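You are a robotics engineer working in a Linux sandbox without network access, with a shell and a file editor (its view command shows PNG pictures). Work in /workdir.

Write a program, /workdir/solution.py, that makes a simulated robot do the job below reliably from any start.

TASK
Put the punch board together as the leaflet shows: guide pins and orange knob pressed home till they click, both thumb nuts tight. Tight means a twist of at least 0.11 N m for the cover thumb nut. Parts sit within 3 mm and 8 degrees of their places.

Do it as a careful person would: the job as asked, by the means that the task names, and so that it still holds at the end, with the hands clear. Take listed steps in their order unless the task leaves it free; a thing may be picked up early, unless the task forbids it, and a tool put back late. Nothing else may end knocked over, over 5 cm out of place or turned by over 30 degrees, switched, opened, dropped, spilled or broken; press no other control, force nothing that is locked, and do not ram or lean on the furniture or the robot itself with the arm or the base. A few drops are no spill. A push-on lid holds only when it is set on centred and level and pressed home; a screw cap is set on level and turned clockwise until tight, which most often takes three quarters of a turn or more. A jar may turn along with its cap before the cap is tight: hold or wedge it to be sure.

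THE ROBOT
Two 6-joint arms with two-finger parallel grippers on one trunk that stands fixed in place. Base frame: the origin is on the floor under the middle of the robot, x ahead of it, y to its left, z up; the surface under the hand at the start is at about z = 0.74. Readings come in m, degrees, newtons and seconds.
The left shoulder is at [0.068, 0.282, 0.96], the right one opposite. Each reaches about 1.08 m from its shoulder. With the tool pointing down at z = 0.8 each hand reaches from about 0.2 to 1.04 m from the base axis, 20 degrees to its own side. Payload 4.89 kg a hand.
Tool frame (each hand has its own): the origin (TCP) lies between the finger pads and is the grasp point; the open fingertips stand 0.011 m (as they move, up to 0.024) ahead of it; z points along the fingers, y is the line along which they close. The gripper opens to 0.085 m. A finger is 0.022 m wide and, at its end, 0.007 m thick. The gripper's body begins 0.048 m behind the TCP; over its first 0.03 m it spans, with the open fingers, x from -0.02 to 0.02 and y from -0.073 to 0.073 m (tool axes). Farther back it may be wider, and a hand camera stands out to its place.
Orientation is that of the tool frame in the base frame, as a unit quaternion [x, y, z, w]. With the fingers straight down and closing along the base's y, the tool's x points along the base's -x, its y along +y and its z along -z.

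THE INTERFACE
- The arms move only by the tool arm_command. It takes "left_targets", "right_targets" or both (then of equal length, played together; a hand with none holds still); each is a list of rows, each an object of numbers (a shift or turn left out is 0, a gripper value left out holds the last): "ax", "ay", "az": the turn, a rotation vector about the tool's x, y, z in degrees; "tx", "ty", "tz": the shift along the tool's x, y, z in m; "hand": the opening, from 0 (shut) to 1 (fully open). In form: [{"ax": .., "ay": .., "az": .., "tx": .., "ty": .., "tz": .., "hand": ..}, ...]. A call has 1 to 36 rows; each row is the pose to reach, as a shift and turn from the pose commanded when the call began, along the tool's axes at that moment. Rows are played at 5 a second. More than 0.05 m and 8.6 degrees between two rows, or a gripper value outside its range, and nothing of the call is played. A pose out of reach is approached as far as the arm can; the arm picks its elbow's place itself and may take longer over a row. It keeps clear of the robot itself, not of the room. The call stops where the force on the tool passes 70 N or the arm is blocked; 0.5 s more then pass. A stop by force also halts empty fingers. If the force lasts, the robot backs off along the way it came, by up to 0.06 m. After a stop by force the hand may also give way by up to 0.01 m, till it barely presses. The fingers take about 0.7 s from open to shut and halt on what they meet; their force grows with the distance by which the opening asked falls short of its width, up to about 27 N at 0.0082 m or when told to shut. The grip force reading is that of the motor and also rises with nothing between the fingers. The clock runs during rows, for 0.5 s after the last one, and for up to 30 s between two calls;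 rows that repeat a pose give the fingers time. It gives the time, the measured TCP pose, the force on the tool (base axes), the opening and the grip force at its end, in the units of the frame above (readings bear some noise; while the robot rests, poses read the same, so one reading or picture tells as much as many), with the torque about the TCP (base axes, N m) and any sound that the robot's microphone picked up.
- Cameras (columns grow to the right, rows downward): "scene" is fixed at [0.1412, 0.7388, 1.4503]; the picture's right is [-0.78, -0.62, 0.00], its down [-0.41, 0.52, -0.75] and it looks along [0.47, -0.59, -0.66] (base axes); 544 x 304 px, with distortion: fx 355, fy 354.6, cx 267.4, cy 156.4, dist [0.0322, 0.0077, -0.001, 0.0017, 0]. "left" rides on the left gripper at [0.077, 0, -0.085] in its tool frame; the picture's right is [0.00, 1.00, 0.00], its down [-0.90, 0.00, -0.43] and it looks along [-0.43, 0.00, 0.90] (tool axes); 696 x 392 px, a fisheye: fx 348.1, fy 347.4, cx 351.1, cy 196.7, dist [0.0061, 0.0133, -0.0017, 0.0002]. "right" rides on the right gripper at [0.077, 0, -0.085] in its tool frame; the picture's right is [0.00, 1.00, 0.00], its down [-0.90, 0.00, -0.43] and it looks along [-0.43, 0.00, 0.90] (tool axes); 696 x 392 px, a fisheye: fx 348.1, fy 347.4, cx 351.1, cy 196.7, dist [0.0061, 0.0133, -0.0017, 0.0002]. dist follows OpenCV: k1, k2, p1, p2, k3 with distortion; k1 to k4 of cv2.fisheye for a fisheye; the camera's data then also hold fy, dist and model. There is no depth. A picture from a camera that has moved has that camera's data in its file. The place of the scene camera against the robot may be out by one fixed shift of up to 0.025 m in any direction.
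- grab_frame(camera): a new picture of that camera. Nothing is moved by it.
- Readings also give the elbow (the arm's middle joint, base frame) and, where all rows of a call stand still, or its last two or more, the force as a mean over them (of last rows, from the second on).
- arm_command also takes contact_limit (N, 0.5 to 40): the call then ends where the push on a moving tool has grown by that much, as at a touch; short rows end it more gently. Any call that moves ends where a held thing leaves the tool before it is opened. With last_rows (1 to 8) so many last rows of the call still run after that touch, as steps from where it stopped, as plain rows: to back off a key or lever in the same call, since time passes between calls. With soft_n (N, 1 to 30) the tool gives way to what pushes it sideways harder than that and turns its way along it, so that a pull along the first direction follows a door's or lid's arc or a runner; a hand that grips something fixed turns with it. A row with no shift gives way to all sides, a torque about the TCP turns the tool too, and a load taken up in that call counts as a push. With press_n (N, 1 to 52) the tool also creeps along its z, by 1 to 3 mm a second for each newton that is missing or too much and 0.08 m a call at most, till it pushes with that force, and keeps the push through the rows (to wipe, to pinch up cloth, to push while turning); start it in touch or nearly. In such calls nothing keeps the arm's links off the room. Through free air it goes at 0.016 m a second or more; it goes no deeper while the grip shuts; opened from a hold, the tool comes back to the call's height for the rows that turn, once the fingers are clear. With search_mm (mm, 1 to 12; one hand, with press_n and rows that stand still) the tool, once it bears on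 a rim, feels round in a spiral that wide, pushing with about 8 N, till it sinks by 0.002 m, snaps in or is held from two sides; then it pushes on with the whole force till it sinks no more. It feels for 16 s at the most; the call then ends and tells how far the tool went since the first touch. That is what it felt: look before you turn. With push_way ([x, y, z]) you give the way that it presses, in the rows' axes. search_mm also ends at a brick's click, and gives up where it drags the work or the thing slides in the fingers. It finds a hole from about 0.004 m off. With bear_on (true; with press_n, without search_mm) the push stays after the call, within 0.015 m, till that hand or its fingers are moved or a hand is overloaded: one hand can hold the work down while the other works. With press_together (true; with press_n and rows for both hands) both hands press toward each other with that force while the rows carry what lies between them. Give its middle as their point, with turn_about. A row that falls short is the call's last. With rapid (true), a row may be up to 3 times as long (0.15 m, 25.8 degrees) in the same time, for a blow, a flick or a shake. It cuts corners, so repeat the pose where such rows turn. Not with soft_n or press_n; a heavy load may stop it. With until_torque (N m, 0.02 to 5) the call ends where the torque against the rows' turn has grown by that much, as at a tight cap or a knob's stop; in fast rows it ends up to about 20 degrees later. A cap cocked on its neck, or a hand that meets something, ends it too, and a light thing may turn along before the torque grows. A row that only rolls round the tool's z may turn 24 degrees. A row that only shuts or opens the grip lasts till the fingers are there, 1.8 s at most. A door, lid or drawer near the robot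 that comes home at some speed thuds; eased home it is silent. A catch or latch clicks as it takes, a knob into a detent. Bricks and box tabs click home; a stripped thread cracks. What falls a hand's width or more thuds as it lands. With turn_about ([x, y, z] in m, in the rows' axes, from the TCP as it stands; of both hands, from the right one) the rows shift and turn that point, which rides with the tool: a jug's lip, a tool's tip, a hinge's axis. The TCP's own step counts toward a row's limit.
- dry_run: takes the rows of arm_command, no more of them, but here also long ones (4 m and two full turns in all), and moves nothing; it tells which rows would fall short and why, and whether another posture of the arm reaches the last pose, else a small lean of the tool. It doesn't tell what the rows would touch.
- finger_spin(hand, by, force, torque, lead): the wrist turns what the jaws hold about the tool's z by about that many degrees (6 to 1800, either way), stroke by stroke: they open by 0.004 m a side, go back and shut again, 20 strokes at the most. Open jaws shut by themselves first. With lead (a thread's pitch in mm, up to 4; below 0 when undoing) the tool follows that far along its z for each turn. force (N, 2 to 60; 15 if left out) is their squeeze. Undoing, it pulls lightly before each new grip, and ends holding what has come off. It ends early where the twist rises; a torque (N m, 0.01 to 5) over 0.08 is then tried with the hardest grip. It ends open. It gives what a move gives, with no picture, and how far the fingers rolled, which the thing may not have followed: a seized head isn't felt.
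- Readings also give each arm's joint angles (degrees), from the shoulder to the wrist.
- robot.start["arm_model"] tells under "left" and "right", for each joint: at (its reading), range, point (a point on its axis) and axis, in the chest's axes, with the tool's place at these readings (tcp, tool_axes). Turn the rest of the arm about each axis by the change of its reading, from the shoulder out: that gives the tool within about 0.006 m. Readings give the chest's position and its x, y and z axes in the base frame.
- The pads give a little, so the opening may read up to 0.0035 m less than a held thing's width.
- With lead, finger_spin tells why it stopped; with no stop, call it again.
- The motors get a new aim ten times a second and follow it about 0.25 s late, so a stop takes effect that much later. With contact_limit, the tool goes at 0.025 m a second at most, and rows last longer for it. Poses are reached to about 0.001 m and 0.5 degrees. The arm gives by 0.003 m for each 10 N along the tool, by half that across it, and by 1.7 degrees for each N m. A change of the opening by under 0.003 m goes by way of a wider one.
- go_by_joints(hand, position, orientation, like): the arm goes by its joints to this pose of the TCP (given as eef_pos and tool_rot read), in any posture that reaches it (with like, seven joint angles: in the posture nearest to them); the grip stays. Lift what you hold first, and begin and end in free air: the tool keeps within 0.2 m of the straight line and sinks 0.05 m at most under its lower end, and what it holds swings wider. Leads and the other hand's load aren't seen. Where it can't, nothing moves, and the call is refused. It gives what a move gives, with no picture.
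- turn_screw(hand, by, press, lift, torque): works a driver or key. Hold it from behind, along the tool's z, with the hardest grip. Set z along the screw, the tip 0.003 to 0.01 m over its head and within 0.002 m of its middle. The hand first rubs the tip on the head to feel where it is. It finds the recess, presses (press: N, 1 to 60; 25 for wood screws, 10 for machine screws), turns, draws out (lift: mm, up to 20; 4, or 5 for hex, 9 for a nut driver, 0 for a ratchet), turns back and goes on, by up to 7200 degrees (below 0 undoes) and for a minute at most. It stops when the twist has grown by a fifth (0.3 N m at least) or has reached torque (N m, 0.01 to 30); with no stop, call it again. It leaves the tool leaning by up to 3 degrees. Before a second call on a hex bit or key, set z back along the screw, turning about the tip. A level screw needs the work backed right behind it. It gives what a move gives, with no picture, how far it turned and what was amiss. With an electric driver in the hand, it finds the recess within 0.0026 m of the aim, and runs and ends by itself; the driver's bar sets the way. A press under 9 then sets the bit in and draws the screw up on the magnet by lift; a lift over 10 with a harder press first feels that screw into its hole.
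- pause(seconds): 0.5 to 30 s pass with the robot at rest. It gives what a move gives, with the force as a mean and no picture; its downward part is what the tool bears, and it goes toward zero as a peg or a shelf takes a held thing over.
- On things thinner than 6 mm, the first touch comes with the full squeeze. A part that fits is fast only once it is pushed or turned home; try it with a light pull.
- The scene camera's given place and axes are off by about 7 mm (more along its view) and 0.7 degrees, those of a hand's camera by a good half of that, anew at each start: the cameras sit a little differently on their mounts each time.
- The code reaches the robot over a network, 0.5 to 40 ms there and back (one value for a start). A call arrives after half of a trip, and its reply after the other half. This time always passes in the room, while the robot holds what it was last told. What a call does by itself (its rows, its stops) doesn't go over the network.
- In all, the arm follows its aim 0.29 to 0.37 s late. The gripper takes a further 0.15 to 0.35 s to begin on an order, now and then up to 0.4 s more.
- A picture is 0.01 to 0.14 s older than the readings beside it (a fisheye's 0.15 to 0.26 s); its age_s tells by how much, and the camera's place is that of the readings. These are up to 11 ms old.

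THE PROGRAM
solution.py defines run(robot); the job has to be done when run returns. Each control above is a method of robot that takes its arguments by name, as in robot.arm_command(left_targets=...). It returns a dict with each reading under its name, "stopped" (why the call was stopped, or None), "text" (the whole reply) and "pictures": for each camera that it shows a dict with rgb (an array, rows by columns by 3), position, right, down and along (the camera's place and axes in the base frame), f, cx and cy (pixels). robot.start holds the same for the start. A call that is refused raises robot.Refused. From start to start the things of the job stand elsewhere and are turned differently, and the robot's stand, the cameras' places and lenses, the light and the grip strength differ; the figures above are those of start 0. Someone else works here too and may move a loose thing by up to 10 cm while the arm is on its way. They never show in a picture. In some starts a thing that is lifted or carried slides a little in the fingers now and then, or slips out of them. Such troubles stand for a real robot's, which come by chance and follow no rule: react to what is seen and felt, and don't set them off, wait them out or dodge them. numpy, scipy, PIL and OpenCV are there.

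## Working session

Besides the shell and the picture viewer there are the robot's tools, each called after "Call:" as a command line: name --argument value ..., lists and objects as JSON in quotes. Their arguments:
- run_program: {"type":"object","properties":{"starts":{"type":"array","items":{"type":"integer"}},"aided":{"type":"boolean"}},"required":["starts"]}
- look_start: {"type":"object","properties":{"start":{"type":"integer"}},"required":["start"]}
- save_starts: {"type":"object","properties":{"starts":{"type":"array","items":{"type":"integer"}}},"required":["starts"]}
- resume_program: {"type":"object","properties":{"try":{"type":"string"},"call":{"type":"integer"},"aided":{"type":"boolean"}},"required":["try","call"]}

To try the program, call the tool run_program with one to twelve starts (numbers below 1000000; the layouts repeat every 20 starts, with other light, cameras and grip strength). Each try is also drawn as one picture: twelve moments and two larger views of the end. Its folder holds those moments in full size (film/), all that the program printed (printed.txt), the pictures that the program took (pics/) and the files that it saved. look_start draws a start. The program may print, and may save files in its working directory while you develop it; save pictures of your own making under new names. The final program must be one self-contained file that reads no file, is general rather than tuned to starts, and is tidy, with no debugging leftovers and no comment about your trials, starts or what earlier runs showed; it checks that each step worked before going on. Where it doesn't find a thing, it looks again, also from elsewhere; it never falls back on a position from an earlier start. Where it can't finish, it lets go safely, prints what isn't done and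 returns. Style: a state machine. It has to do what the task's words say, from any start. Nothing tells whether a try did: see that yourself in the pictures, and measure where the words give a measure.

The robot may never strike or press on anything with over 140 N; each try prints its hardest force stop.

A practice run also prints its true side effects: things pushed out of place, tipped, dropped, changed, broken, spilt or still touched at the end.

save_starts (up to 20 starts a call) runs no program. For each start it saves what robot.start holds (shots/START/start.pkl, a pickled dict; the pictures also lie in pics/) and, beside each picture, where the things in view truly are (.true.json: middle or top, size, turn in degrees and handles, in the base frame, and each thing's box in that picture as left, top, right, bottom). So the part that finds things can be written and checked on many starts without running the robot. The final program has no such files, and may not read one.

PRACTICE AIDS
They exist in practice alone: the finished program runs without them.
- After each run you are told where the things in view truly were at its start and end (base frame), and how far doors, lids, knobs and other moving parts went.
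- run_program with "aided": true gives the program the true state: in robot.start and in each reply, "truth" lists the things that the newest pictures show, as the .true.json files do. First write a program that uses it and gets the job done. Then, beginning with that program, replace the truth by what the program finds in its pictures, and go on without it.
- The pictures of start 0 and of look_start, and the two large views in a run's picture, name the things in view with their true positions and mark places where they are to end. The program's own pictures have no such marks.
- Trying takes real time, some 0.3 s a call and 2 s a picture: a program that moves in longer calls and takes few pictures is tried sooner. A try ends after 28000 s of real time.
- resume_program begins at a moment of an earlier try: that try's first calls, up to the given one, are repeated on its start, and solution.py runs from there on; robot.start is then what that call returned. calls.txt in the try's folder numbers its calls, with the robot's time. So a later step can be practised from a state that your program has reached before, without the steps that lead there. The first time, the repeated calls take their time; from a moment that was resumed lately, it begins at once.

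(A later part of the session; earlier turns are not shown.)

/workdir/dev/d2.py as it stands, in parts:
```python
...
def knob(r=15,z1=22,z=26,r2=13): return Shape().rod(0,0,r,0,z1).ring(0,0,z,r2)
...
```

Call:
run_program --starts '[120,121,122,123,124,125,126,127,128,129]'

```text
start 120: the program ran to its end; ended at 1382 s after 487 calls; force stops 0; side effects: none; picture: runs/019_start120/film.png
truly, at the start (base frame, m): punch board base middle [0.68, -0.031, 0.772], turned -90.0 degrees; die block middle [0.663, 0.213, 0.753], turned 142.0 degrees; coil spring middle [0.606, 0.328, 0.753], turned -4.0 degrees; inch fence middle [0.539, 0.469, 0.745], turned -62.0 degrees; coil spring middle [0.705, 0.454, 0.747], turned -80.0 degrees; centimetre fence middle [0.499, 0.14, 0.749], turned 158.0 degrees; notch punch middle [0.573, -0.215, 0.764], turned 139.0 degrees; head cover middle [0.774, -0.239, 0.761], turned -144.0 degrees; brown scoring stylus middle [0.73, -0.43, 0.8], turned -90.0 degrees; guide pin middle [0.556, 0.354, 0.765], turned -85.0 degrees; guide pin middle [0.56, 0.304, 0.765], turned -85.0 degrees; cover thumb nut middle [0.865, -0.394, 0.747], turned -51.0 degrees; cover thumb nut middle [0.735, -0.341, 0.753], turned -86.0 degrees; orange push knob middle [0.495, -0.138, 0.753], turned -40.0 degrees; second punch parts board middle [0.645, -0.335, 0.754], turned -90.0 degrees; first punch parts board middle [0.634, 0.265, 0.749], turned -85.0 degrees
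truly, at the end (base frame, m): punch board base middle [0.68, -0.03, 0.772], turned -90.0 degrees; die block middle [0.724, -0.03, 0.752], turned -89.0 degrees; inch fence middle [0.734, 0.048, 0.755], turned -90.0 degrees; centimetre fence middle [0.735, -0.109, 0.755], turned -90.0 degrees; head cover middle [0.724, -0.03, 0.777], turned -90.0 degrees; brown scoring stylus middle [0.764, -0.141, 0.804], turned -65.0 degrees; cover thumb nut middle [0.734, 0.02, 0.801], turned -73.0 degrees; cover thumb nut middle [0.735, -0.08, 0.801], turned -152.0 degrees; orange push knob middle [0.718, -0.03, 0.796], turned -42.0 degrees; second punch parts board middle [0.645, -0.335, 0.754], turned -90.0 degrees; first punch parts board middle [0.634, 0.266, 0.749], turned -86.0 degrees
The right spring slipped out of the hand.
The punch board is put together.

start 121: the program ran to its end; ended at 1222 s after 428 calls; force stops 0; side effects: none; picture: runs/019_start121/film.png
truly, at the start (base frame, m): punch board base middle [0.771, -0.028, 0.772], turned -74.0 degrees; die block middle [0.986, 0.003, 0.747], turned -89.0 degrees; coil spring middle [0.65, 0.435, 0.747], turned -110.0 degrees; inch fence middle [0.628, 0.206, 0.745], turned 92.0 degrees; coil spring middle [0.927, 0.094, 0.747], turned 4.0 degrees; centimetre fence middle [0.81, 0.411, 0.75], turned 18.0 degrees; notch punch middle [0.641, -0.249, 0.751], turned 88.0 degrees; head cover middle [0.841, -0.294, 0.763], turned 142.0 degrees; brown scoring stylus middle [0.88, -0.43, 0.8], turned -90.0 degrees; guide pin middle [0.725, 0.37, 0.765], turned -90.0 degrees; guide pin middle [0.725, 0.32, 0.765], turned -90.0 degrees; cover thumb nut middle [0.632, -0.355, 0.747],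 turned 22.0 degrees; cover thumb nut middle [0.634, -0.45, 0.747], turned -131.0 degrees; orange push knob middle [0.684, -0.337, 0.759], turned -74.0 degrees; second punch parts board middle [0.795, -0.335, 0.754], turned -90.0 degrees; first punch parts board middle [0.795, 0.275, 0.749], turned -90.0 degrees
truly, at the end (base frame, m): punch board base middle [0.771, -0.028, 0.772], turned -74.0 degrees; die block middle [0.814, -0.015, 0.752], turned -74.0 degrees; inch fence middle [0.802, 0.062, 0.755], turned -74.0 degrees; centimetre fence middle [0.846, -0.088, 0.755], turned -74.0 degrees; notch punch middle [0.815, -0.014, 0.773], turned -74.0 degrees; head cover middle [0.813, -0.016, 0.777], turned -74.0 degrees; brown scoring stylus middle [0.882, -0.112, 0.804], turned -71.0 degrees; guide pin middle [0.827, -0.025, 0.769], turned -141.0 degrees; guide pin middle [0.82, 0.0, 0.769], turned -142.0 degrees; cover thumb nut middle [0.81, 0.036, 0.801], turned 10.0 degrees; cover thumb nut middle [0.838, -0.061, 0.801], turned -101.0 degrees; orange push knob middle [0.808, -0.016, 0.796], turned -31.0 degrees
The punch board is put together.

start 122: the program ran to its end; ended at 1540 s after 576 calls; force stops 0; side effects: none; picture: runs/019_start122/film.png
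truly, at the start (base frame, m): punch board base middle [0.725, 0.015, 0.772], turned 95.0 degrees; die block middle [0.532, 0.414, 0.747], turned -2.0 degrees; coil spring middle [0.65, 0.32, 0.753], turned -131.0 degrees; inch fence middle [0.844, 0.439, 0.749], turned 152.0 degrees; coil spring middle [0.692, 0.217, 0.753], turned 37.0 degrees; centimetre fence middle [0.87, 0.312, 0.745], turned 99.0 degrees; notch punch middle [0.828, -0.475, 0.751], turned 156.0 degrees; head cover middle [0.795, -0.215, 0.761], turned -80.0 degrees; brown scoring stylus middle [0.763, -0.369, 0.8], turned -90.0 degrees; guide pin middle [0.625, 0.42, 0.765], turned -90.0 degrees; guide pin middle [0.625, 0.37, 0.765], turned -90.0 degrees; cover thumb nut middle [0.59, -0.417, 0.751], turned 173.0 degrees; cover thumb nut middle [0.653, -0.475, 0.747], turned 86.0 degrees; orange push knob middle [0.532, -0.086, 0.753], turned -174.0 degrees; first punch parts board middle [0.695, 0.325, 0.749], turned -90.0 degrees; second punch parts board middle [0.678, -0.274, 0.754], turned -90.0 degrees
truly, at the end (base frame, m): punch board base middle [0.72, 0.02, 0.772], turned 96.0 degrees; die block middle [0.676, 0.016, 0.752], turned 96.0 degrees; inch fence middle [0.674, -0.063, 0.755], turned 96.0 degrees; centimetre fence middle [0.658, 0.093, 0.755], turned 95.0 degrees; head cover middle [0.677, 0.017, 0.777], turned 96.0 degrees; brown scoring stylus middle [0.628, 0.123, 0.804], turned -48.0 degrees; cover thumb nut middle [0.661, 0.065, 0.801], turned -75.0 degrees; cover thumb nut middle [0.671, -0.035, 0.801], turned 75.0 degrees; orange push knob middle [0.684, 0.017, 0.796], turned 174.0 degrees; first punch parts board middle [0.695, 0.325, 0.749], turned -90.0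 degrees; second punch parts board middle [0.678, -0.274, 0.754], turned -90.0 degrees
The punch board is put together.

start 123: the program ran to its end; ended at 1345 s after 487 calls; force stops 0; side effects: none; picture: runs/019_start123/film.png
truly, at the start (base frame, m): punch board base middle [0.775, 0.12, 0.772], turned -90.0 degrees; die block middle [0.621, 0.303, 0.753], turned -79.0 degrees; coil spring middle [0.673, 0.275, 0.747], turned -54.0 degrees; inch fence middle [0.698, 0.424, 0.751], turned -11.0 degrees; coil spring middle [0.626, 0.233, 0.747], turned 14.0 degrees; centimetre fence middle [0.795, 0.314, 0.751], turned 53.0 degrees; notch punch middle [0.643, -0.365, 0.751], turned 39.0 degrees; head cover middle [0.852, -0.129, 0.761], turned -145.0 degrees; brown scoring stylus middle [0.82, -0.261, 0.8], turned -88.0 degrees; guide pin middle [0.675, 0.52, 0.765], turned -90.0 degrees; guide pin middle [0.675, 0.47, 0.765], turned -90.0 degrees; cover thumb nut middle [0.987, -0.16, 0.747], turned 120.0 degrees; cover thumb nut middle [0.615, -0.118, 0.753], turned 74.0 degrees; orange push knob middle [0.92, -0.26, 0.753], turned -85.0 degrees; second punch parts board middle [0.732, -0.169, 0.754], turned -88.0 degrees; first punch parts board middle [0.745, 0.425, 0.749], turned -90.0 degrees
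truly, at the end (base frame, m): punch board base middle [0.775, 0.121, 0.772], turned -90.0 degrees; die block middle [0.82, 0.12, 0.752], turned -90.0 degrees; inch fence middle [0.83, 0.199, 0.755], turned -90.0 degrees; centimetre fence middle [0.83, 0.043, 0.755], turned -90.0 degrees; head cover middle [0.819, 0.12, 0.777], turned -90.0 degrees; brown scoring stylus middle [0.86, 0.008, 0.804], turned -72.0 degrees; cover thumb nut middle [0.83, 0.171, 0.801], turned -161.0 degrees; cover thumb nut middle [0.831, 0.071, 0.801], turned 147.0 degrees; orange push knob middle [0.813, 0.12, 0.796], turned -33.0 degrees; first punch parts board middle [0.745, 0.425, 0.749], turned -90.0 degrees
The punch board is put together.

start 124: the program ran to its end; ended at 1193 s after 423 calls; force stops 0; side effects: none; picture: runs/019_start124/film.png
truly, at the start (base frame, m): punch board base middle [0.79, -0.046, 0.772], turned -86.0 degrees; die block middle [0.611, 0.409, 0.751], turned -169.0 degrees; coil spring middle [0.717, 0.313, 0.753], turned 136.0 degrees; inch fence middle [0.789, 0.121, 0.745], turned 2.0 degrees; coil spring middle [0.621, -0.094, 0.747], turned 42.0 degrees; centimetre fence middle [0.845, 0.22, 0.751], turned -20.0 degrees; notch punch middle [0.89, -0.284, 0.751], turned 116.0 degrees; head cover middle [0.673, -0.339, 0.763], turned -2.0 degrees; brown scoring stylus middle [0.817, -0.431, 0.8], turned -91.0 degrees; guide pin middle [0.676, 0.374, 0.765], turned -88.0 degrees; guide pin middle [0.677, 0.324, 0.765], turned -88.0 degrees; cover thumb nut middle [0.575, -0.318, 0.747], turned 162.0 degrees; cover thumb nut middle [0.795, -0.25, 0.753], turned 13.0 degrees; orange push knob middle [0.939,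 -0.361, 0.753], turned -109.0 degrees; second punch parts board middle [0.733, -0.335, 0.754], turned -91.0 degrees; first punch parts board middle [0.749, 0.281, 0.749], turned -88.0 degrees
truly, at the end (base frame, m): punch board base middle [0.79, -0.045, 0.772], turned -86.0 degrees; inch fence middle [0.839, 0.037, 0.755], turned -86.0 degrees; centimetre fence middle [0.851, -0.119, 0.755], turned -86.0 degrees; notch punch middle [0.836, -0.041, 0.773], turned -85.0 degrees; head cover middle [0.834, -0.042, 0.777], turned -86.0 degrees; brown scoring stylus middle [0.882, -0.151, 0.804], turned -72.0 degrees; cover thumb nut middle [0.841, 0.009, 0.801], turned 139.0 degrees; cover thumb nut middle [0.849, -0.091, 0.801], turned 11.0 degrees; orange push knob middle [0.828, -0.042, 0.796], turned -45.0 degrees; second punch parts board middle [0.733, -0.335, 0.754], turned -91.0 degrees; first punch parts board middle [0.748, 0.281, 0.749], turned -88.0 degrees
The punch board is put together.

start 125: the program ran to its end; ended at 1283 s after 457 calls; force stops 0; side effects: none; picture: runs/019_start125/film.png
truly, at the start (base frame, m): punch board base middle [0.667, 0.072, 0.772], turned -17.0 degrees; die block middle [0.67, 0.487, 0.753], turned -165.0 degrees; coil spring middle [0.551, 0.26, 0.747], turned 126.0 degrees; inch fence middle [0.521, 0.353, 0.745], turned 69.0 degrees; coil spring middle [0.865, 0.346, 0.747], turned 47.0 degrees; centimetre fence middle [0.856, 0.255, 0.745], turned -97.0 degrees; notch punch middle [0.75, -0.422, 0.751], turned 90.0 degrees; head cover middle [0.864, -0.236, 0.76], turned 158.0 degrees; brown scoring stylus middle [0.78, -0.33, 0.8], turned -90.0 degrees; guide pin middle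 [0.625, 0.47, 0.765], turned -90.0 degrees; guide pin middle [0.625, 0.42, 0.765], turned -90.0 degrees; cover thumb nut middle [0.838, -0.103, 0.747], turned 1.0 degrees; cover thumb nut middle [0.712, -0.35, 0.753], turned 1.0 degrees; orange push knob middle [0.529, -0.105, 0.753], turned 47.0 degrees; first punch parts board middle [0.695, 0.375, 0.749], turned -90.0 degrees; second punch parts board middle [0.695, -0.235, 0.754], turned -90.0 degrees
truly, at the end (base frame, m): punch board base middle [0.665, 0.072, 0.772], turned -17.0 degrees; die block middle [0.678, 0.114, 0.752], turned -17.0 degrees; inch fence middle [0.607, 0.148, 0.755], turned -17.0 degrees; centimetre fence middle [0.756, 0.102, 0.755], turned -17.0 degrees; head cover middle [0.678, 0.114, 0.777], turned -17.0 degrees; brown scoring stylus middle [0.797, 0.119, 0.804], turned -45.0 degrees; cover thumb nut middle [0.633, 0.14, 0.801], turned 14.0 degrees; cover thumb nut middle [0.729, 0.11, 0.801], turned 62.0 degrees; orange push knob middle [0.676, 0.109, 0.796], turned 48.0 degrees; first punch parts board middle [0.695, 0.375, 0.749], turned -90.0 degrees; second punch parts board middle [0.695, -0.235, 0.754], turned -90.0 degrees
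The punch board is put together.

start 126: the program ran to its end; ended at 1264 s after 432 calls; force stops 0; side effects: none; picture: runs/019_start126/film.png
truly, at the start (base frame, m): punch board base middle [0.772, 0.066, 0.772], turned 109.0 degrees; die block middle [0.618, 0.4, 0.747], turned -129.0 degrees; coil spring middle [0.795, 0.449, 0.753], turned 73.0 degrees; inch fence middle [0.656, 0.515, 0.745], turned 8.0 degrees; coil spring middle [0.874, 0.552, 0.747], turned 84.0 degrees; centimetre fence middle [0.845, 0.341, 0.751], turned 92.0 degrees; notch punch middle [0.934, -0.008, 0.751], turned 48.0 degrees; head cover middle [0.896, -0.138, 0.761], turned 174.0 degrees; brown scoring stylus middle [0.88, -0.33, 0.8], turned -90.0 degrees; guide pin middle [0.733, 0.468, 0.765], turned -91.0 degrees; guide pin middle [0.731, 0.418, 0.765], turned -91.0 degrees; cover thumb nut middle [0.804, -0.125, 0.753], turned 75.0 degrees; cover thumb nut middle [0.932, -0.279, 0.747], turned -119.0 degrees; orange push knob middle [0.765, -0.424, 0.753], turned -140.0 degrees; second punch parts board middle [0.795, -0.235, 0.754], turned -90.0 degrees; first punch parts board middle [0.8, 0.371, 0.749], turned -91.0 degrees
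truly, at the end (base frame, m): punch board base middle [0.771, 0.067, 0.772], turned 109.0 degrees; die block middle [0.729, 0.052, 0.752], turned 109.0 degrees; inch fence middle [0.745, -0.026, 0.755], turned 109.0 degrees; centimetre fence middle [0.693, 0.122, 0.755], turned 109.0 degrees; head cover middle [0.73, 0.052, 0.777], turned 109.0 degrees; brown scoring stylus middle [0.655, 0.145, 0.804], turned -45.0 degrees; cover thumb nut middle [0.702, 0.096, 0.801], turned 87.0 degrees; cover thumb nut middle [0.735, 0.001, 0.801], turned -136.0 degrees; orange push knob middle [0.735, 0.054, 0.796], turned -76.0 degrees
The punch board is put together.

start 127: the program ran to its end; ended at 1294 s after 452 calls; force stops 0; side effects: none; picture: runs/019_start127/film.png
truly, at the start (base frame, m): punch board base middle [0.736, 0.038, 0.772], turned -85.0 degrees; die block middle [0.783, 0.544, 0.747], turned 90.0 degrees; coil spring middle [0.605, 0.026, 0.747], turned 127.0 degrees; inch fence middle [0.732, 0.349, 0.751], turned 127.0 degrees; coil spring middle [0.752, 0.443, 0.753], turned 59.0 degrees; centimetre fence middle [0.557, 0.252, 0.749], turned -129.0 degrees; notch punch middle [0.557, 0.081, 0.751], turned 165.0 degrees; head cover middle [0.71, -0.217, 0.763], turned -111.0 degrees; brown scoring stylus middle [0.769, -0.369, 0.8], turned -93.0 degrees; guide pin middle [0.625, 0.42, 0.765], turned -90.0 degrees; guide pin middle [0.625, 0.37, 0.765], turned -90.0 degrees; cover thumb nut middle [0.556, -0.087, 0.747], turned 176.0 degrees; cover thumb nut middle [0.565, -0.187, 0.75], turned 64.0 degrees; orange push knob middle [0.527, -0.369, 0.753], turned 175.0 degrees; first punch parts board middle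 [0.695, 0.325, 0.749], turned -90.0 degrees; second punch parts board middle [0.688, -0.27, 0.754], turned -93.0 degrees
truly, at the end (base frame, m): punch board base middle [0.735, 0.039, 0.772], turned -85.0 degrees; die block middle [0.779, 0.044, 0.752], turned -85.0 degrees; inch fence middle [0.783, 0.123, 0.755], turned -85.0 degrees; centimetre fence middle [0.797, -0.034, 0.755], turned -85.0 degrees; head cover middle [0.779, 0.043, 0.777], turned -85.0 degrees; brown scoring stylus middle [0.828, -0.064, 0.804], turned -75.0 degrees; cover thumb nut middle [0.785, 0.094, 0.801], turned 164.0 degrees; cover thumb nut middle [0.794, -0.006, 0.801], turned 91.0 degrees; orange push knob middle [0.772, 0.043, 0.796], turned -121.0 degrees; first punch parts board middle [0.695, 0.326, 0.749], turned -90.0 degrees; second punch parts board middle [0.688, -0.27, 0.754], turned -93.0 degrees
The punch board is put together.

start 128: the program ran to its end; ended at 1402 s after 516 calls; force stops 0; side effects: none; picture: runs/019_start128/film.png
truly, at the start (base frame, m): punch board base middle [0.775, 0.008, 0.772], turned 179.0 degrees; die block middle [0.682, 0.159, 0.747], turned 5.0 degrees; coil spring middle [0.643, 0.344, 0.747], turned -98.0 degrees; inch fence middle [0.947, 0.268, 0.749], turned -45.0 degrees; coil spring middle [0.786, 0.196, 0.746], turned -10.0 degrees; centimetre fence middle [0.808, 0.379, 0.751], turned -117.0 degrees; notch punch middle [0.616, -0.413, 0.751], turned 102.0 degrees; head cover middle [0.866, -0.191, 0.763], turned 41.0 degrees; brown scoring stylus middle [0.88, -0.38, 0.8], turned -90.0 degrees; guide pin middle [0.737, 0.434, 0.765], turned -91.0 degrees; guide pin middle [0.736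, 0.384, 0.765], turned -91.0 degrees; cover thumb nut middle [0.944, -0.292, 0.747], turned 30.0 degrees; cover thumb nut middle [0.861, -0.473, 0.747], turned 116.0 degrees; orange push knob middle [0.874, -0.308, 0.759], turned -11.0 degrees; second punch parts board middle [0.795, -0.285, 0.754], turned -90.0 degrees; first punch parts board middle [0.806, 0.337, 0.749], turned -91.0 degrees
truly, at the end (base frame, m): punch board base middle [0.775, 0.007, 0.772], turned 179.0 degrees; die block middle [0.774, -0.037, 0.752], turned 179.0 degrees; inch fence middle [0.852, -0.049, 0.755], turned 179.0 degrees; centimetre fence middle [0.695, -0.046, 0.755], turned 179.0 degrees; notch punch middle [0.774, -0.039, 0.773], turned 179.0 degrees; head cover middle [0.775, -0.037, 0.777], turned 179.0 degrees; brown scoring stylus middle [0.662, -0.073, 0.804], turned -67.0 degrees; guide pin middle [0.761, -0.047, 0.769], turned -112.0 degrees; guide pin middle [0.787, -0.048, 0.769], turned -120.0 degrees; cover thumb nut middle [0.724, -0.047, 0.801], turned -32.0 degrees; cover thumb nut middle [0.824, -0.048, 0.801], turned 146.0 degrees; orange push knob middle [0.774, -0.031, 0.796], turned 37.0 degrees
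The punch board is put together.

start 129: the program ran to its end; ended at 1511 s after 562 calls; force stops 0; side effects: none; picture: runs/019_start129/film.png
truly, at the start (base frame, m): punch board base middle [0.74, -0.061, 0.772], turned -86.0 degrees; die block middle [0.538, -0.114, 0.747], turned -172.0 degrees; coil spring middle [0.523, 0.127, 0.747], turned 82.0 degrees; inch fence middle [0.748, 0.37, 0.75], turned -43.0 degrees; coil spring middle [0.646, 0.223, 0.753], turned -42.0 degrees; centimetre fence middle [0.556, 0.357, 0.75], turned -41.0 degrees; notch punch middle [0.963, -0.443, 0.751], turned -147.0 degrees; head cover middle [0.825, -0.3, 0.761], turned 8.0 degrees; brown scoring stylus middle [0.78, -0.48, 0.8], turned -90.0 degrees; guide pin middle [0.622, 0.327, 0.765], turned -89.0 degrees; guide pin middle [0.624, 0.277, 0.765], turned -89.0 degrees; cover thumb nut middle [0.727, -0.481, 0.753], turned 2.0 degrees; cover thumb nut middle [0.588, -0.178, 0.747], turned -111.0 degrees; orange push knob middle [0.537, -0.593, 0.753], turned 88.0 degrees; first punch parts board middle [0.695, 0.234, 0.749], turned -89.0 degrees; second punch parts board middle [0.695, -0.385, 0.754], turned -90.0 degrees
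truly, at the end (base frame, m): punch board base middle [0.74, -0.06, 0.772], turned -85.0 degrees; die block middle [0.784, -0.057, 0.752], turned -85.0 degrees; inch fence middle [0.789, 0.022, 0.755], turned -85.0 degrees; centimetre fence middle [0.802, -0.134, 0.755], turned -85.0 degrees; head cover middle [0.785, -0.058, 0.777], turned -85.0 degrees; brown scoring stylus middle [0.833, -0.165, 0.804], turned -72.0 degrees; cover thumb nut middle [0.791, -0.006, 0.801], turned -15.0 degrees; cover thumb nut middle [0.799, -0.106, 0.801], turned -120.0 degrees; orange push knob middle [0.778, -0.057, 0.796], turned 132.0 degrees; second punch parts board middle [0.695, -0.385, 0.754], turned -90.0 degrees; first punch parts board middle [0.694, 0.234, 0.749], turned -88.0 degrees
The die block slipped out of the hand.
The left spring slipped out of the hand.
The right spring slipped out of the hand.
The centimetre fence slipped out of the hand.
The punch board is put together.
```

View /workdir/runs/019_start129/film.png

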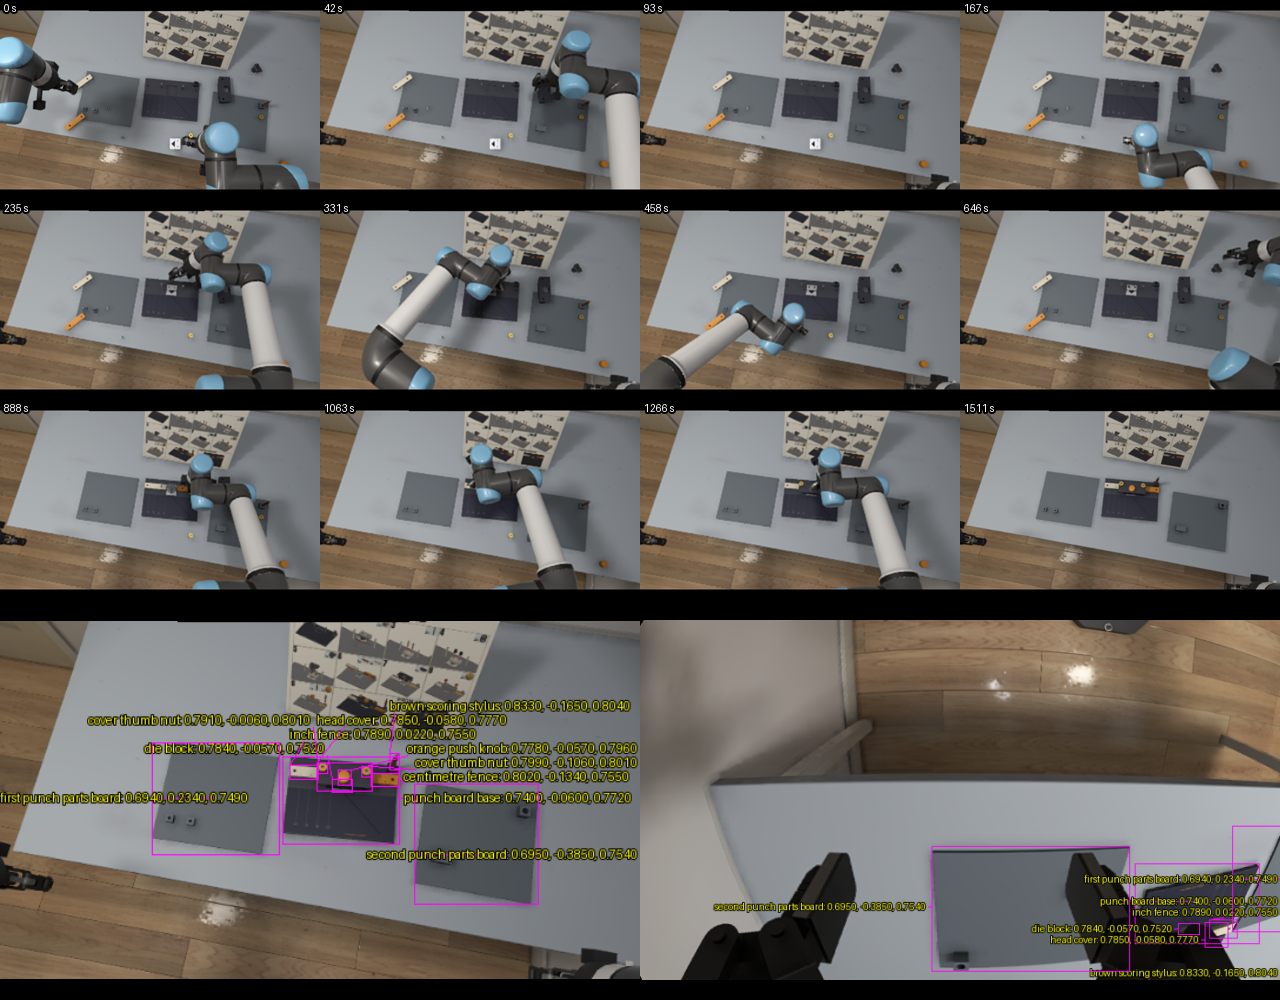

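```bash
cd /workdir && cp solution.py solution_019.py && cp -r src src_v6 && ls runs/019_start129 runs/019_start129/film && ls runs/019_start129/pics | tail -4 && tail -5 runs/019_start129/calls.txt | cut -c1-300 && grep -h -i "spin" runs/019_start129/calls.txt | cut -c1-260; grep -c . runs/019_start129/calls.txt
```

```text
runs/019_start129:
calls.txt
film
film.png
pics
printed.txt
solution.py

runs/019_start129/film:
00_0s.png
01_42s.png
02_93s.png
03_167s.png
04_235s.png
05_331s.png
06_458s.png
07_646s.png
08_888s.png
09_1063s.png
10_1266s.png
11_1511s.png
614_right.json
614_right.png
616_right.json
616_right.png
558 1498.2 s grab_frame
559 1500.9 s arm_command
560 1501.0 s grab_frame
561 1506.5 s arm_command
562 1510.6 s arm_command
464 1063.1 s finger_spin
466 1125.2 s finger_spin
468 1161.4 s finger_spin
490 1266.4 s finger_spin
492 1328.5 s finger_spin
494 1363.4 s finger_spin
562
```

```bash
cd /workdir && cat > dev/knob.py <<'E'
import sys,glob,re
for d in sorted(x for a in sys.argv[1:] for x in glob.glob(f'/workdir/runs/{a}*')):
    L=open(d+'/log.txt').read();o=[]
    def last(p):
        m=re.findall(p,L);return m[-1] if m else None
    P=r' \((\S+) (\S+) (\S+) \| (\S+) (\S+) (\S+)\)'
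    k=last('seat orange knob'+P)
    if not k: continue
    die=last('host die block'+P);pu=last('seat notch punch'+P);c=last('seat head cover'+P)
    print(d[-12:],'die y',die[1],'punch',pu[:3],pu[5],'cover',c[:2],c[3],'|',last(r'stem, hole (.*)'),'| knob',k[:3],k[4:],last(r'seat orange knob.*(tilt \d+)'))
E
python3 dev/knob.py 018 017 016 015 | tr -d "',"
```

```text
/015_start60 die y 43.5 punch (-0.1 55.3 14.9) 3.3 cover (0.5 45.4) -0.2 | None | knob (-0.4 39.9 42.6) (-1.7 11.9) tilt 22
/015_start62 die y 44.6 punch (-2.6 55.8 14.5) 1.6 cover (-0.2 46.0) 0.1 | None | knob (-0.4 39.4 43.1) (1.5 5.0) tilt 4
/015_start64 die y 43.8 punch (-0.1 55.2 14.4) 1.8 cover (-0.1 45.3) -0.1 | None | knob (-0.6 39.1 43.4) (-0.3 1.7) tilt 2
/015_start70 die y 43.7 punch (0.3 56.0 15.2) 2.8 cover (-0.0 46.0) -0.1 | None | knob (0.5 39.5 43.6) (-0.8 3.8) tilt 4
/015_start72 die y 44.2 punch (0.6 55.6 15.1) 2.2 cover (-0.1 44.2) -0.4 | None | knob (0.7 39.2 43.7) (-1.2 3.9) tilt 4
/015_start76 die y 44.6 punch (1.5 56.2 14.7) 2.6 cover (-0.2 44.5) -0.1 | None | knob (0.8 39.0 43.9) (-1.1 3.0) tilt 4
/015_start77 die y 44.5 punch (0.9 55.8 14.6) 1.6 cover (-1.2 46.5) 0.0 | None | knob (0.1 39.3 43.3) (-0.4 9.6) tilt 21
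/015_start78 die y 44.7 punch (0.1 56.1 15.2) 2.8 cover (0.2 44.7) -0.5 | None | knob (1.5 38.9 43.8) (0.6 2.8) tilt 4
/016_start63 die y 44.6 punch (0.6 56.3 14.9) 2.2 cover (-0.7 45.1) -0.4 | [ 0.04 -1.86  5.23] [ 0.34 -1.05 10.73] | knob (0.3 38.5 42.8) (-0.1 4.5) tilt 5
/016_start65 die y 44.5 punch (1.1 55.7 14.2) 1.1 cover (-0.2 43.7) 0.3 | [ 0.66 -0.89  5.83] [-0.62  0.06  9.67] | knob (0.1 39.7 43.1) (0.2 3.9) tilt 4
/016_start66 die y 43.9 punch (-0.7 55.4 14.8) 3.4 cover (-0.7 43.7) 0.1 | [-0.28 -1.86  5.76] [-0.21 -0.66 10.41] | knob (-0.4 38.5 42.9) (0.3 5.8) tilt 5
/016_start68 die y 43.7 punch (-0.9 55.6 15.2) 2.8 cover (-1.0 44.0) -0.2 | [-1.12 -1.44  5.98] [-1.54 -1.65  9.07] | knob (-1.7 38.9 43.2) (0.7 4.2) tilt 3
/016_start73 die y 44.4 punch (0.3 56.0 15.1) 1.8 cover (0.2 44.2) -0.1 | [ 0.12 -1.04  6.07] [ 0.25 -0.91 10.22] | knob (0.9 39.2 43.4) (-1.1 2.5) tilt 3
/016_start74 die y 44.0 punch (-0.8 55.3 14.7) 3.0 cover (0.9 44.0) -0.1 | [-0.36 -1.88  5.07] [ 0.89 -2.3   9.7 ] | knob (0.7 38.9 42.9) (0.4 5.8) tilt 5
/016_start75 die y 44.2 punch (0.2 56.5 15.0) 2.3 cover (-1.7 44.2) -0.2 | [-0.13 -0.42  6.64] [-1.25 -1.   10.08] | knob (0.1 39.7 43.3) (-0.3 4.8) tilt 4
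/016_start79 die y 44.3 punch (1.3 56.0 15.1) 1.1 cover (0.3 44.2) -0.1 | [ 0.81 -1.11  6.29] [ 0.11 -1.44  9.76] | knob (0.6 39.2 43.5) (-0.6 4.3) tilt 4
/016_start97 die y 44.7 punch (0.5 55.7 14.6) 2.2 cover (0.2 44.0) -0.0 | [ 1.26 -1.78  5.34] [ 0.4  -1.38  9.89] | knob (0.0 39.2 43.1) (0.8 4.1) tilt 4
017_start100 die y 44.5 punch (0.3 55.8 15.1) 1.3 cover (-0.8 43.0) -0.2 | [-0.03 -0.91  6.06] [-0.87 -0.7   9.91] | knob (0.1 39.7 43.3) (0.3 4.2) tilt 4
017_start101 die y 43.7 punch (0.2 55.5 15.2) 2.6 cover (-1.2 43.3) -0.1 | [ 0.77 -1.77  5.79] [-1.03 -0.71 10.43] | knob (-0.5 39.1 43.5) (0.2 3.7) tilt 3
017_start103 die y 44.6 punch (0.5 56.6 14.5) 1.0 cover (-0.2 43.8) -0.0 | [-0.1  -0.7   5.27] [-0.5  -1.28 10.22] | knob (0.4 38.9 43.7) (-1.2 3.8) tilt 4
017_start105 die y 44.7 punch (0.1 55.1 14.8) 1.4 cover (-0.1 43.0) 0.0 | [ 0.03 -2.36  5.57] [ 0.4  -1.15  9.05] | knob (-0.0 38.1 43.3) (0.2 4.7) tilt 5
017_start107 die y 44.4 punch (1.3 55.7 14.9) 1.9 cover (0.5 44.6) -0.5 | [ 0.83 -0.9   5.34] [ 0.4  -1.33 10.51] | knob (1.5 39.1 43.6) (0.1 4.3) tilt 4
017_start108 die y 43.6 punch (1.2 55.7 15.4) 3.3 cover (-1.3 44.0) -0.2 | [ 0.64 -1.52  5.89] [-1.42 -1.46  9.38] | knob (-0.1 39.1 43.3) (0.4 4.0) tilt 3
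017_start109 die y 44.4 punch (-0.0 55.7 14.7) 1.5 cover (0.3 44.6) 0.3 | [-0.6  -0.97  5.34] [ 0.25 -0.76 10.24] | knob (0.5 39.2 43.4) (-0.7 3.0) tilt 3
018_start110 die y 44.2 punch (-0.3 56.0 14.9) 4.3 cover (1.1 43.5) 0.2 | [-0.45 -1.57  5.04] [ 0.82 -0.71  9.54] | knob (0.9 39.3 43.4) (-0.2 4.2) tilt 4
018_start111 die y 44.5 punch (-0.4 55.6 15.6) 3.0 cover (1.3 43.6) 0.1 | [-0.91 -0.78  5.5 ] [ 0.47 -1.14  8.85] | knob (-0.0 38.8 43.6) (-0.5 3.6) tilt 4
018_start112 die y 44.7 punch (1.0 55.8 15.0) 1.3 cover (-0.9 44.8) -0.3 | [ 0.2  -0.8   5.91] [-0.77 -1.   10.73] | knob (0.7 39.4 44.0) (-0.4 3.6) tilt 3
018_start113 die y 43.7 punch (-0.8 55.6 14.8) 2.6 cover (0.4 43.7) -0.2 | [-1.15 -1.75  5.74] [ 0.49 -1.2  10.27] | knob (0.4 38.7 43.0) (-0.6 2.5) tilt 3
018_start114 die y 44.5 punch (0.0 55.5 14.8) 3.2 cover (-0.4 44.2) 0.2 | [ 0.11 -1.08  5.1 ] [-0.24 -1.59  9.4 ] | knob (-0.4 39.5 43.5) (0.3 4.3) tilt 4
018_start115 die y 44.2 punch (0.3 56.3 15.3) 3.1 cover (-0.3 44.4) -0.3 | [-0.1  -0.75  6.84] [-0.1  -0.95 10.11] | knob (-0.2 38.3 41.9) (0.8 4.6) tilt 5
018_start116 die y 44.6 punch (0.8 56.1 15.0) 3.7 cover (0.6 44.1) 0.0 | [-0.12 -1.07  5.51] [ 0.6  -0.58  9.46] | knob (1.1 39.3 43.3) (-0.5 4.1) tilt 4
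018_start117 die y 44.5 punch (-0.1 55.8 15.0) 1.4 cover (0.2 44.8) -0.1 | [ 0.85 -1.46  5.47] [ 0.38 -0.53  9.94] | knob (0.6 39.0 42.9) (1.0 4.4) tilt 5
018_start118 die y 44.0 punch (1.0 55.5 15.1) 2.0 cover (-0.3 43.7) -0.2 | [ 0.55 -1.01  4.91] [-0.08 -0.7   9.72] | knob (0.4 39.1 43.1) (0.3 3.1) tilt 3
018_start119 die y 44.5 punch (0.4 56.0 14.9) 1.9 cover (-0.3 43.2) -0.3 | [-0.4  -1.06  5.89] [-0.56 -1.19  9.84] | knob (0.0 39.4 43.7) (-0.1 3.6) tilt 3
```

```bash
cd /workdir; ls; wc -l src/*; ls runs 2>/dev/null | tail -30; cat dev/knob.py
```

```text
build.py
dev
pics
runs
shots
solution.py
solution_019.py
src
src_v1
src_v2
src_v3
src_v4
src_v5
src_v6
start0
tmp
  282 src/a_geometry.py
  116 src/b_shapes.py
  124 src/c_fit.py
  102 src/c_relief.py
  141 src/d_arm.py
  195 src/e_parts.py
  124 src/f_cell.py
  207 src/g_find.py
  168 src/h_plan.py
  527 src/i_job.py
 1986 total
017_start100
017_start101
017_start102
017_start103
017_start104
017_start105
017_start106
017_start107
017_start108
017_start109
018_start110
018_start111
018_start112
018_start113
018_start114
018_start115
018_start116
018_start117
018_start118
018_start119
019_start120
019_start121
019_start122
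019_start123
019_start124
019_start125
019_start126
019_start127
019_start128
019_start129
import sys,glob,re
for d in sorted(x for a in sys.argv[1:] for x in glob.glob(f'/workdir/runs/{a}*')):
    L=open(d+'/log.txt').read();o=[]
    def last(p):
        m=re.findall(p,L);return m[-1] if m else None
    P=r' \((\S+) (\S+) (\S+) \| (\S+) (\S+) (\S+)\)'
    k=last('seat orange knob'+P)
    if not k: continue
    die=last('host die block'+P);pu=last('seat notch punch'+P);c=last('seat head cover'+P)
    print(d[-12:],'die y',die[1],'punch',pu[:3],pu[5],'cover',c[:2],c[3],'|',last(r'stem, hole (.*)'),'| knob',k[:3],k[4:],last(r'seat orange knob.*(tilt \d+)'))
```

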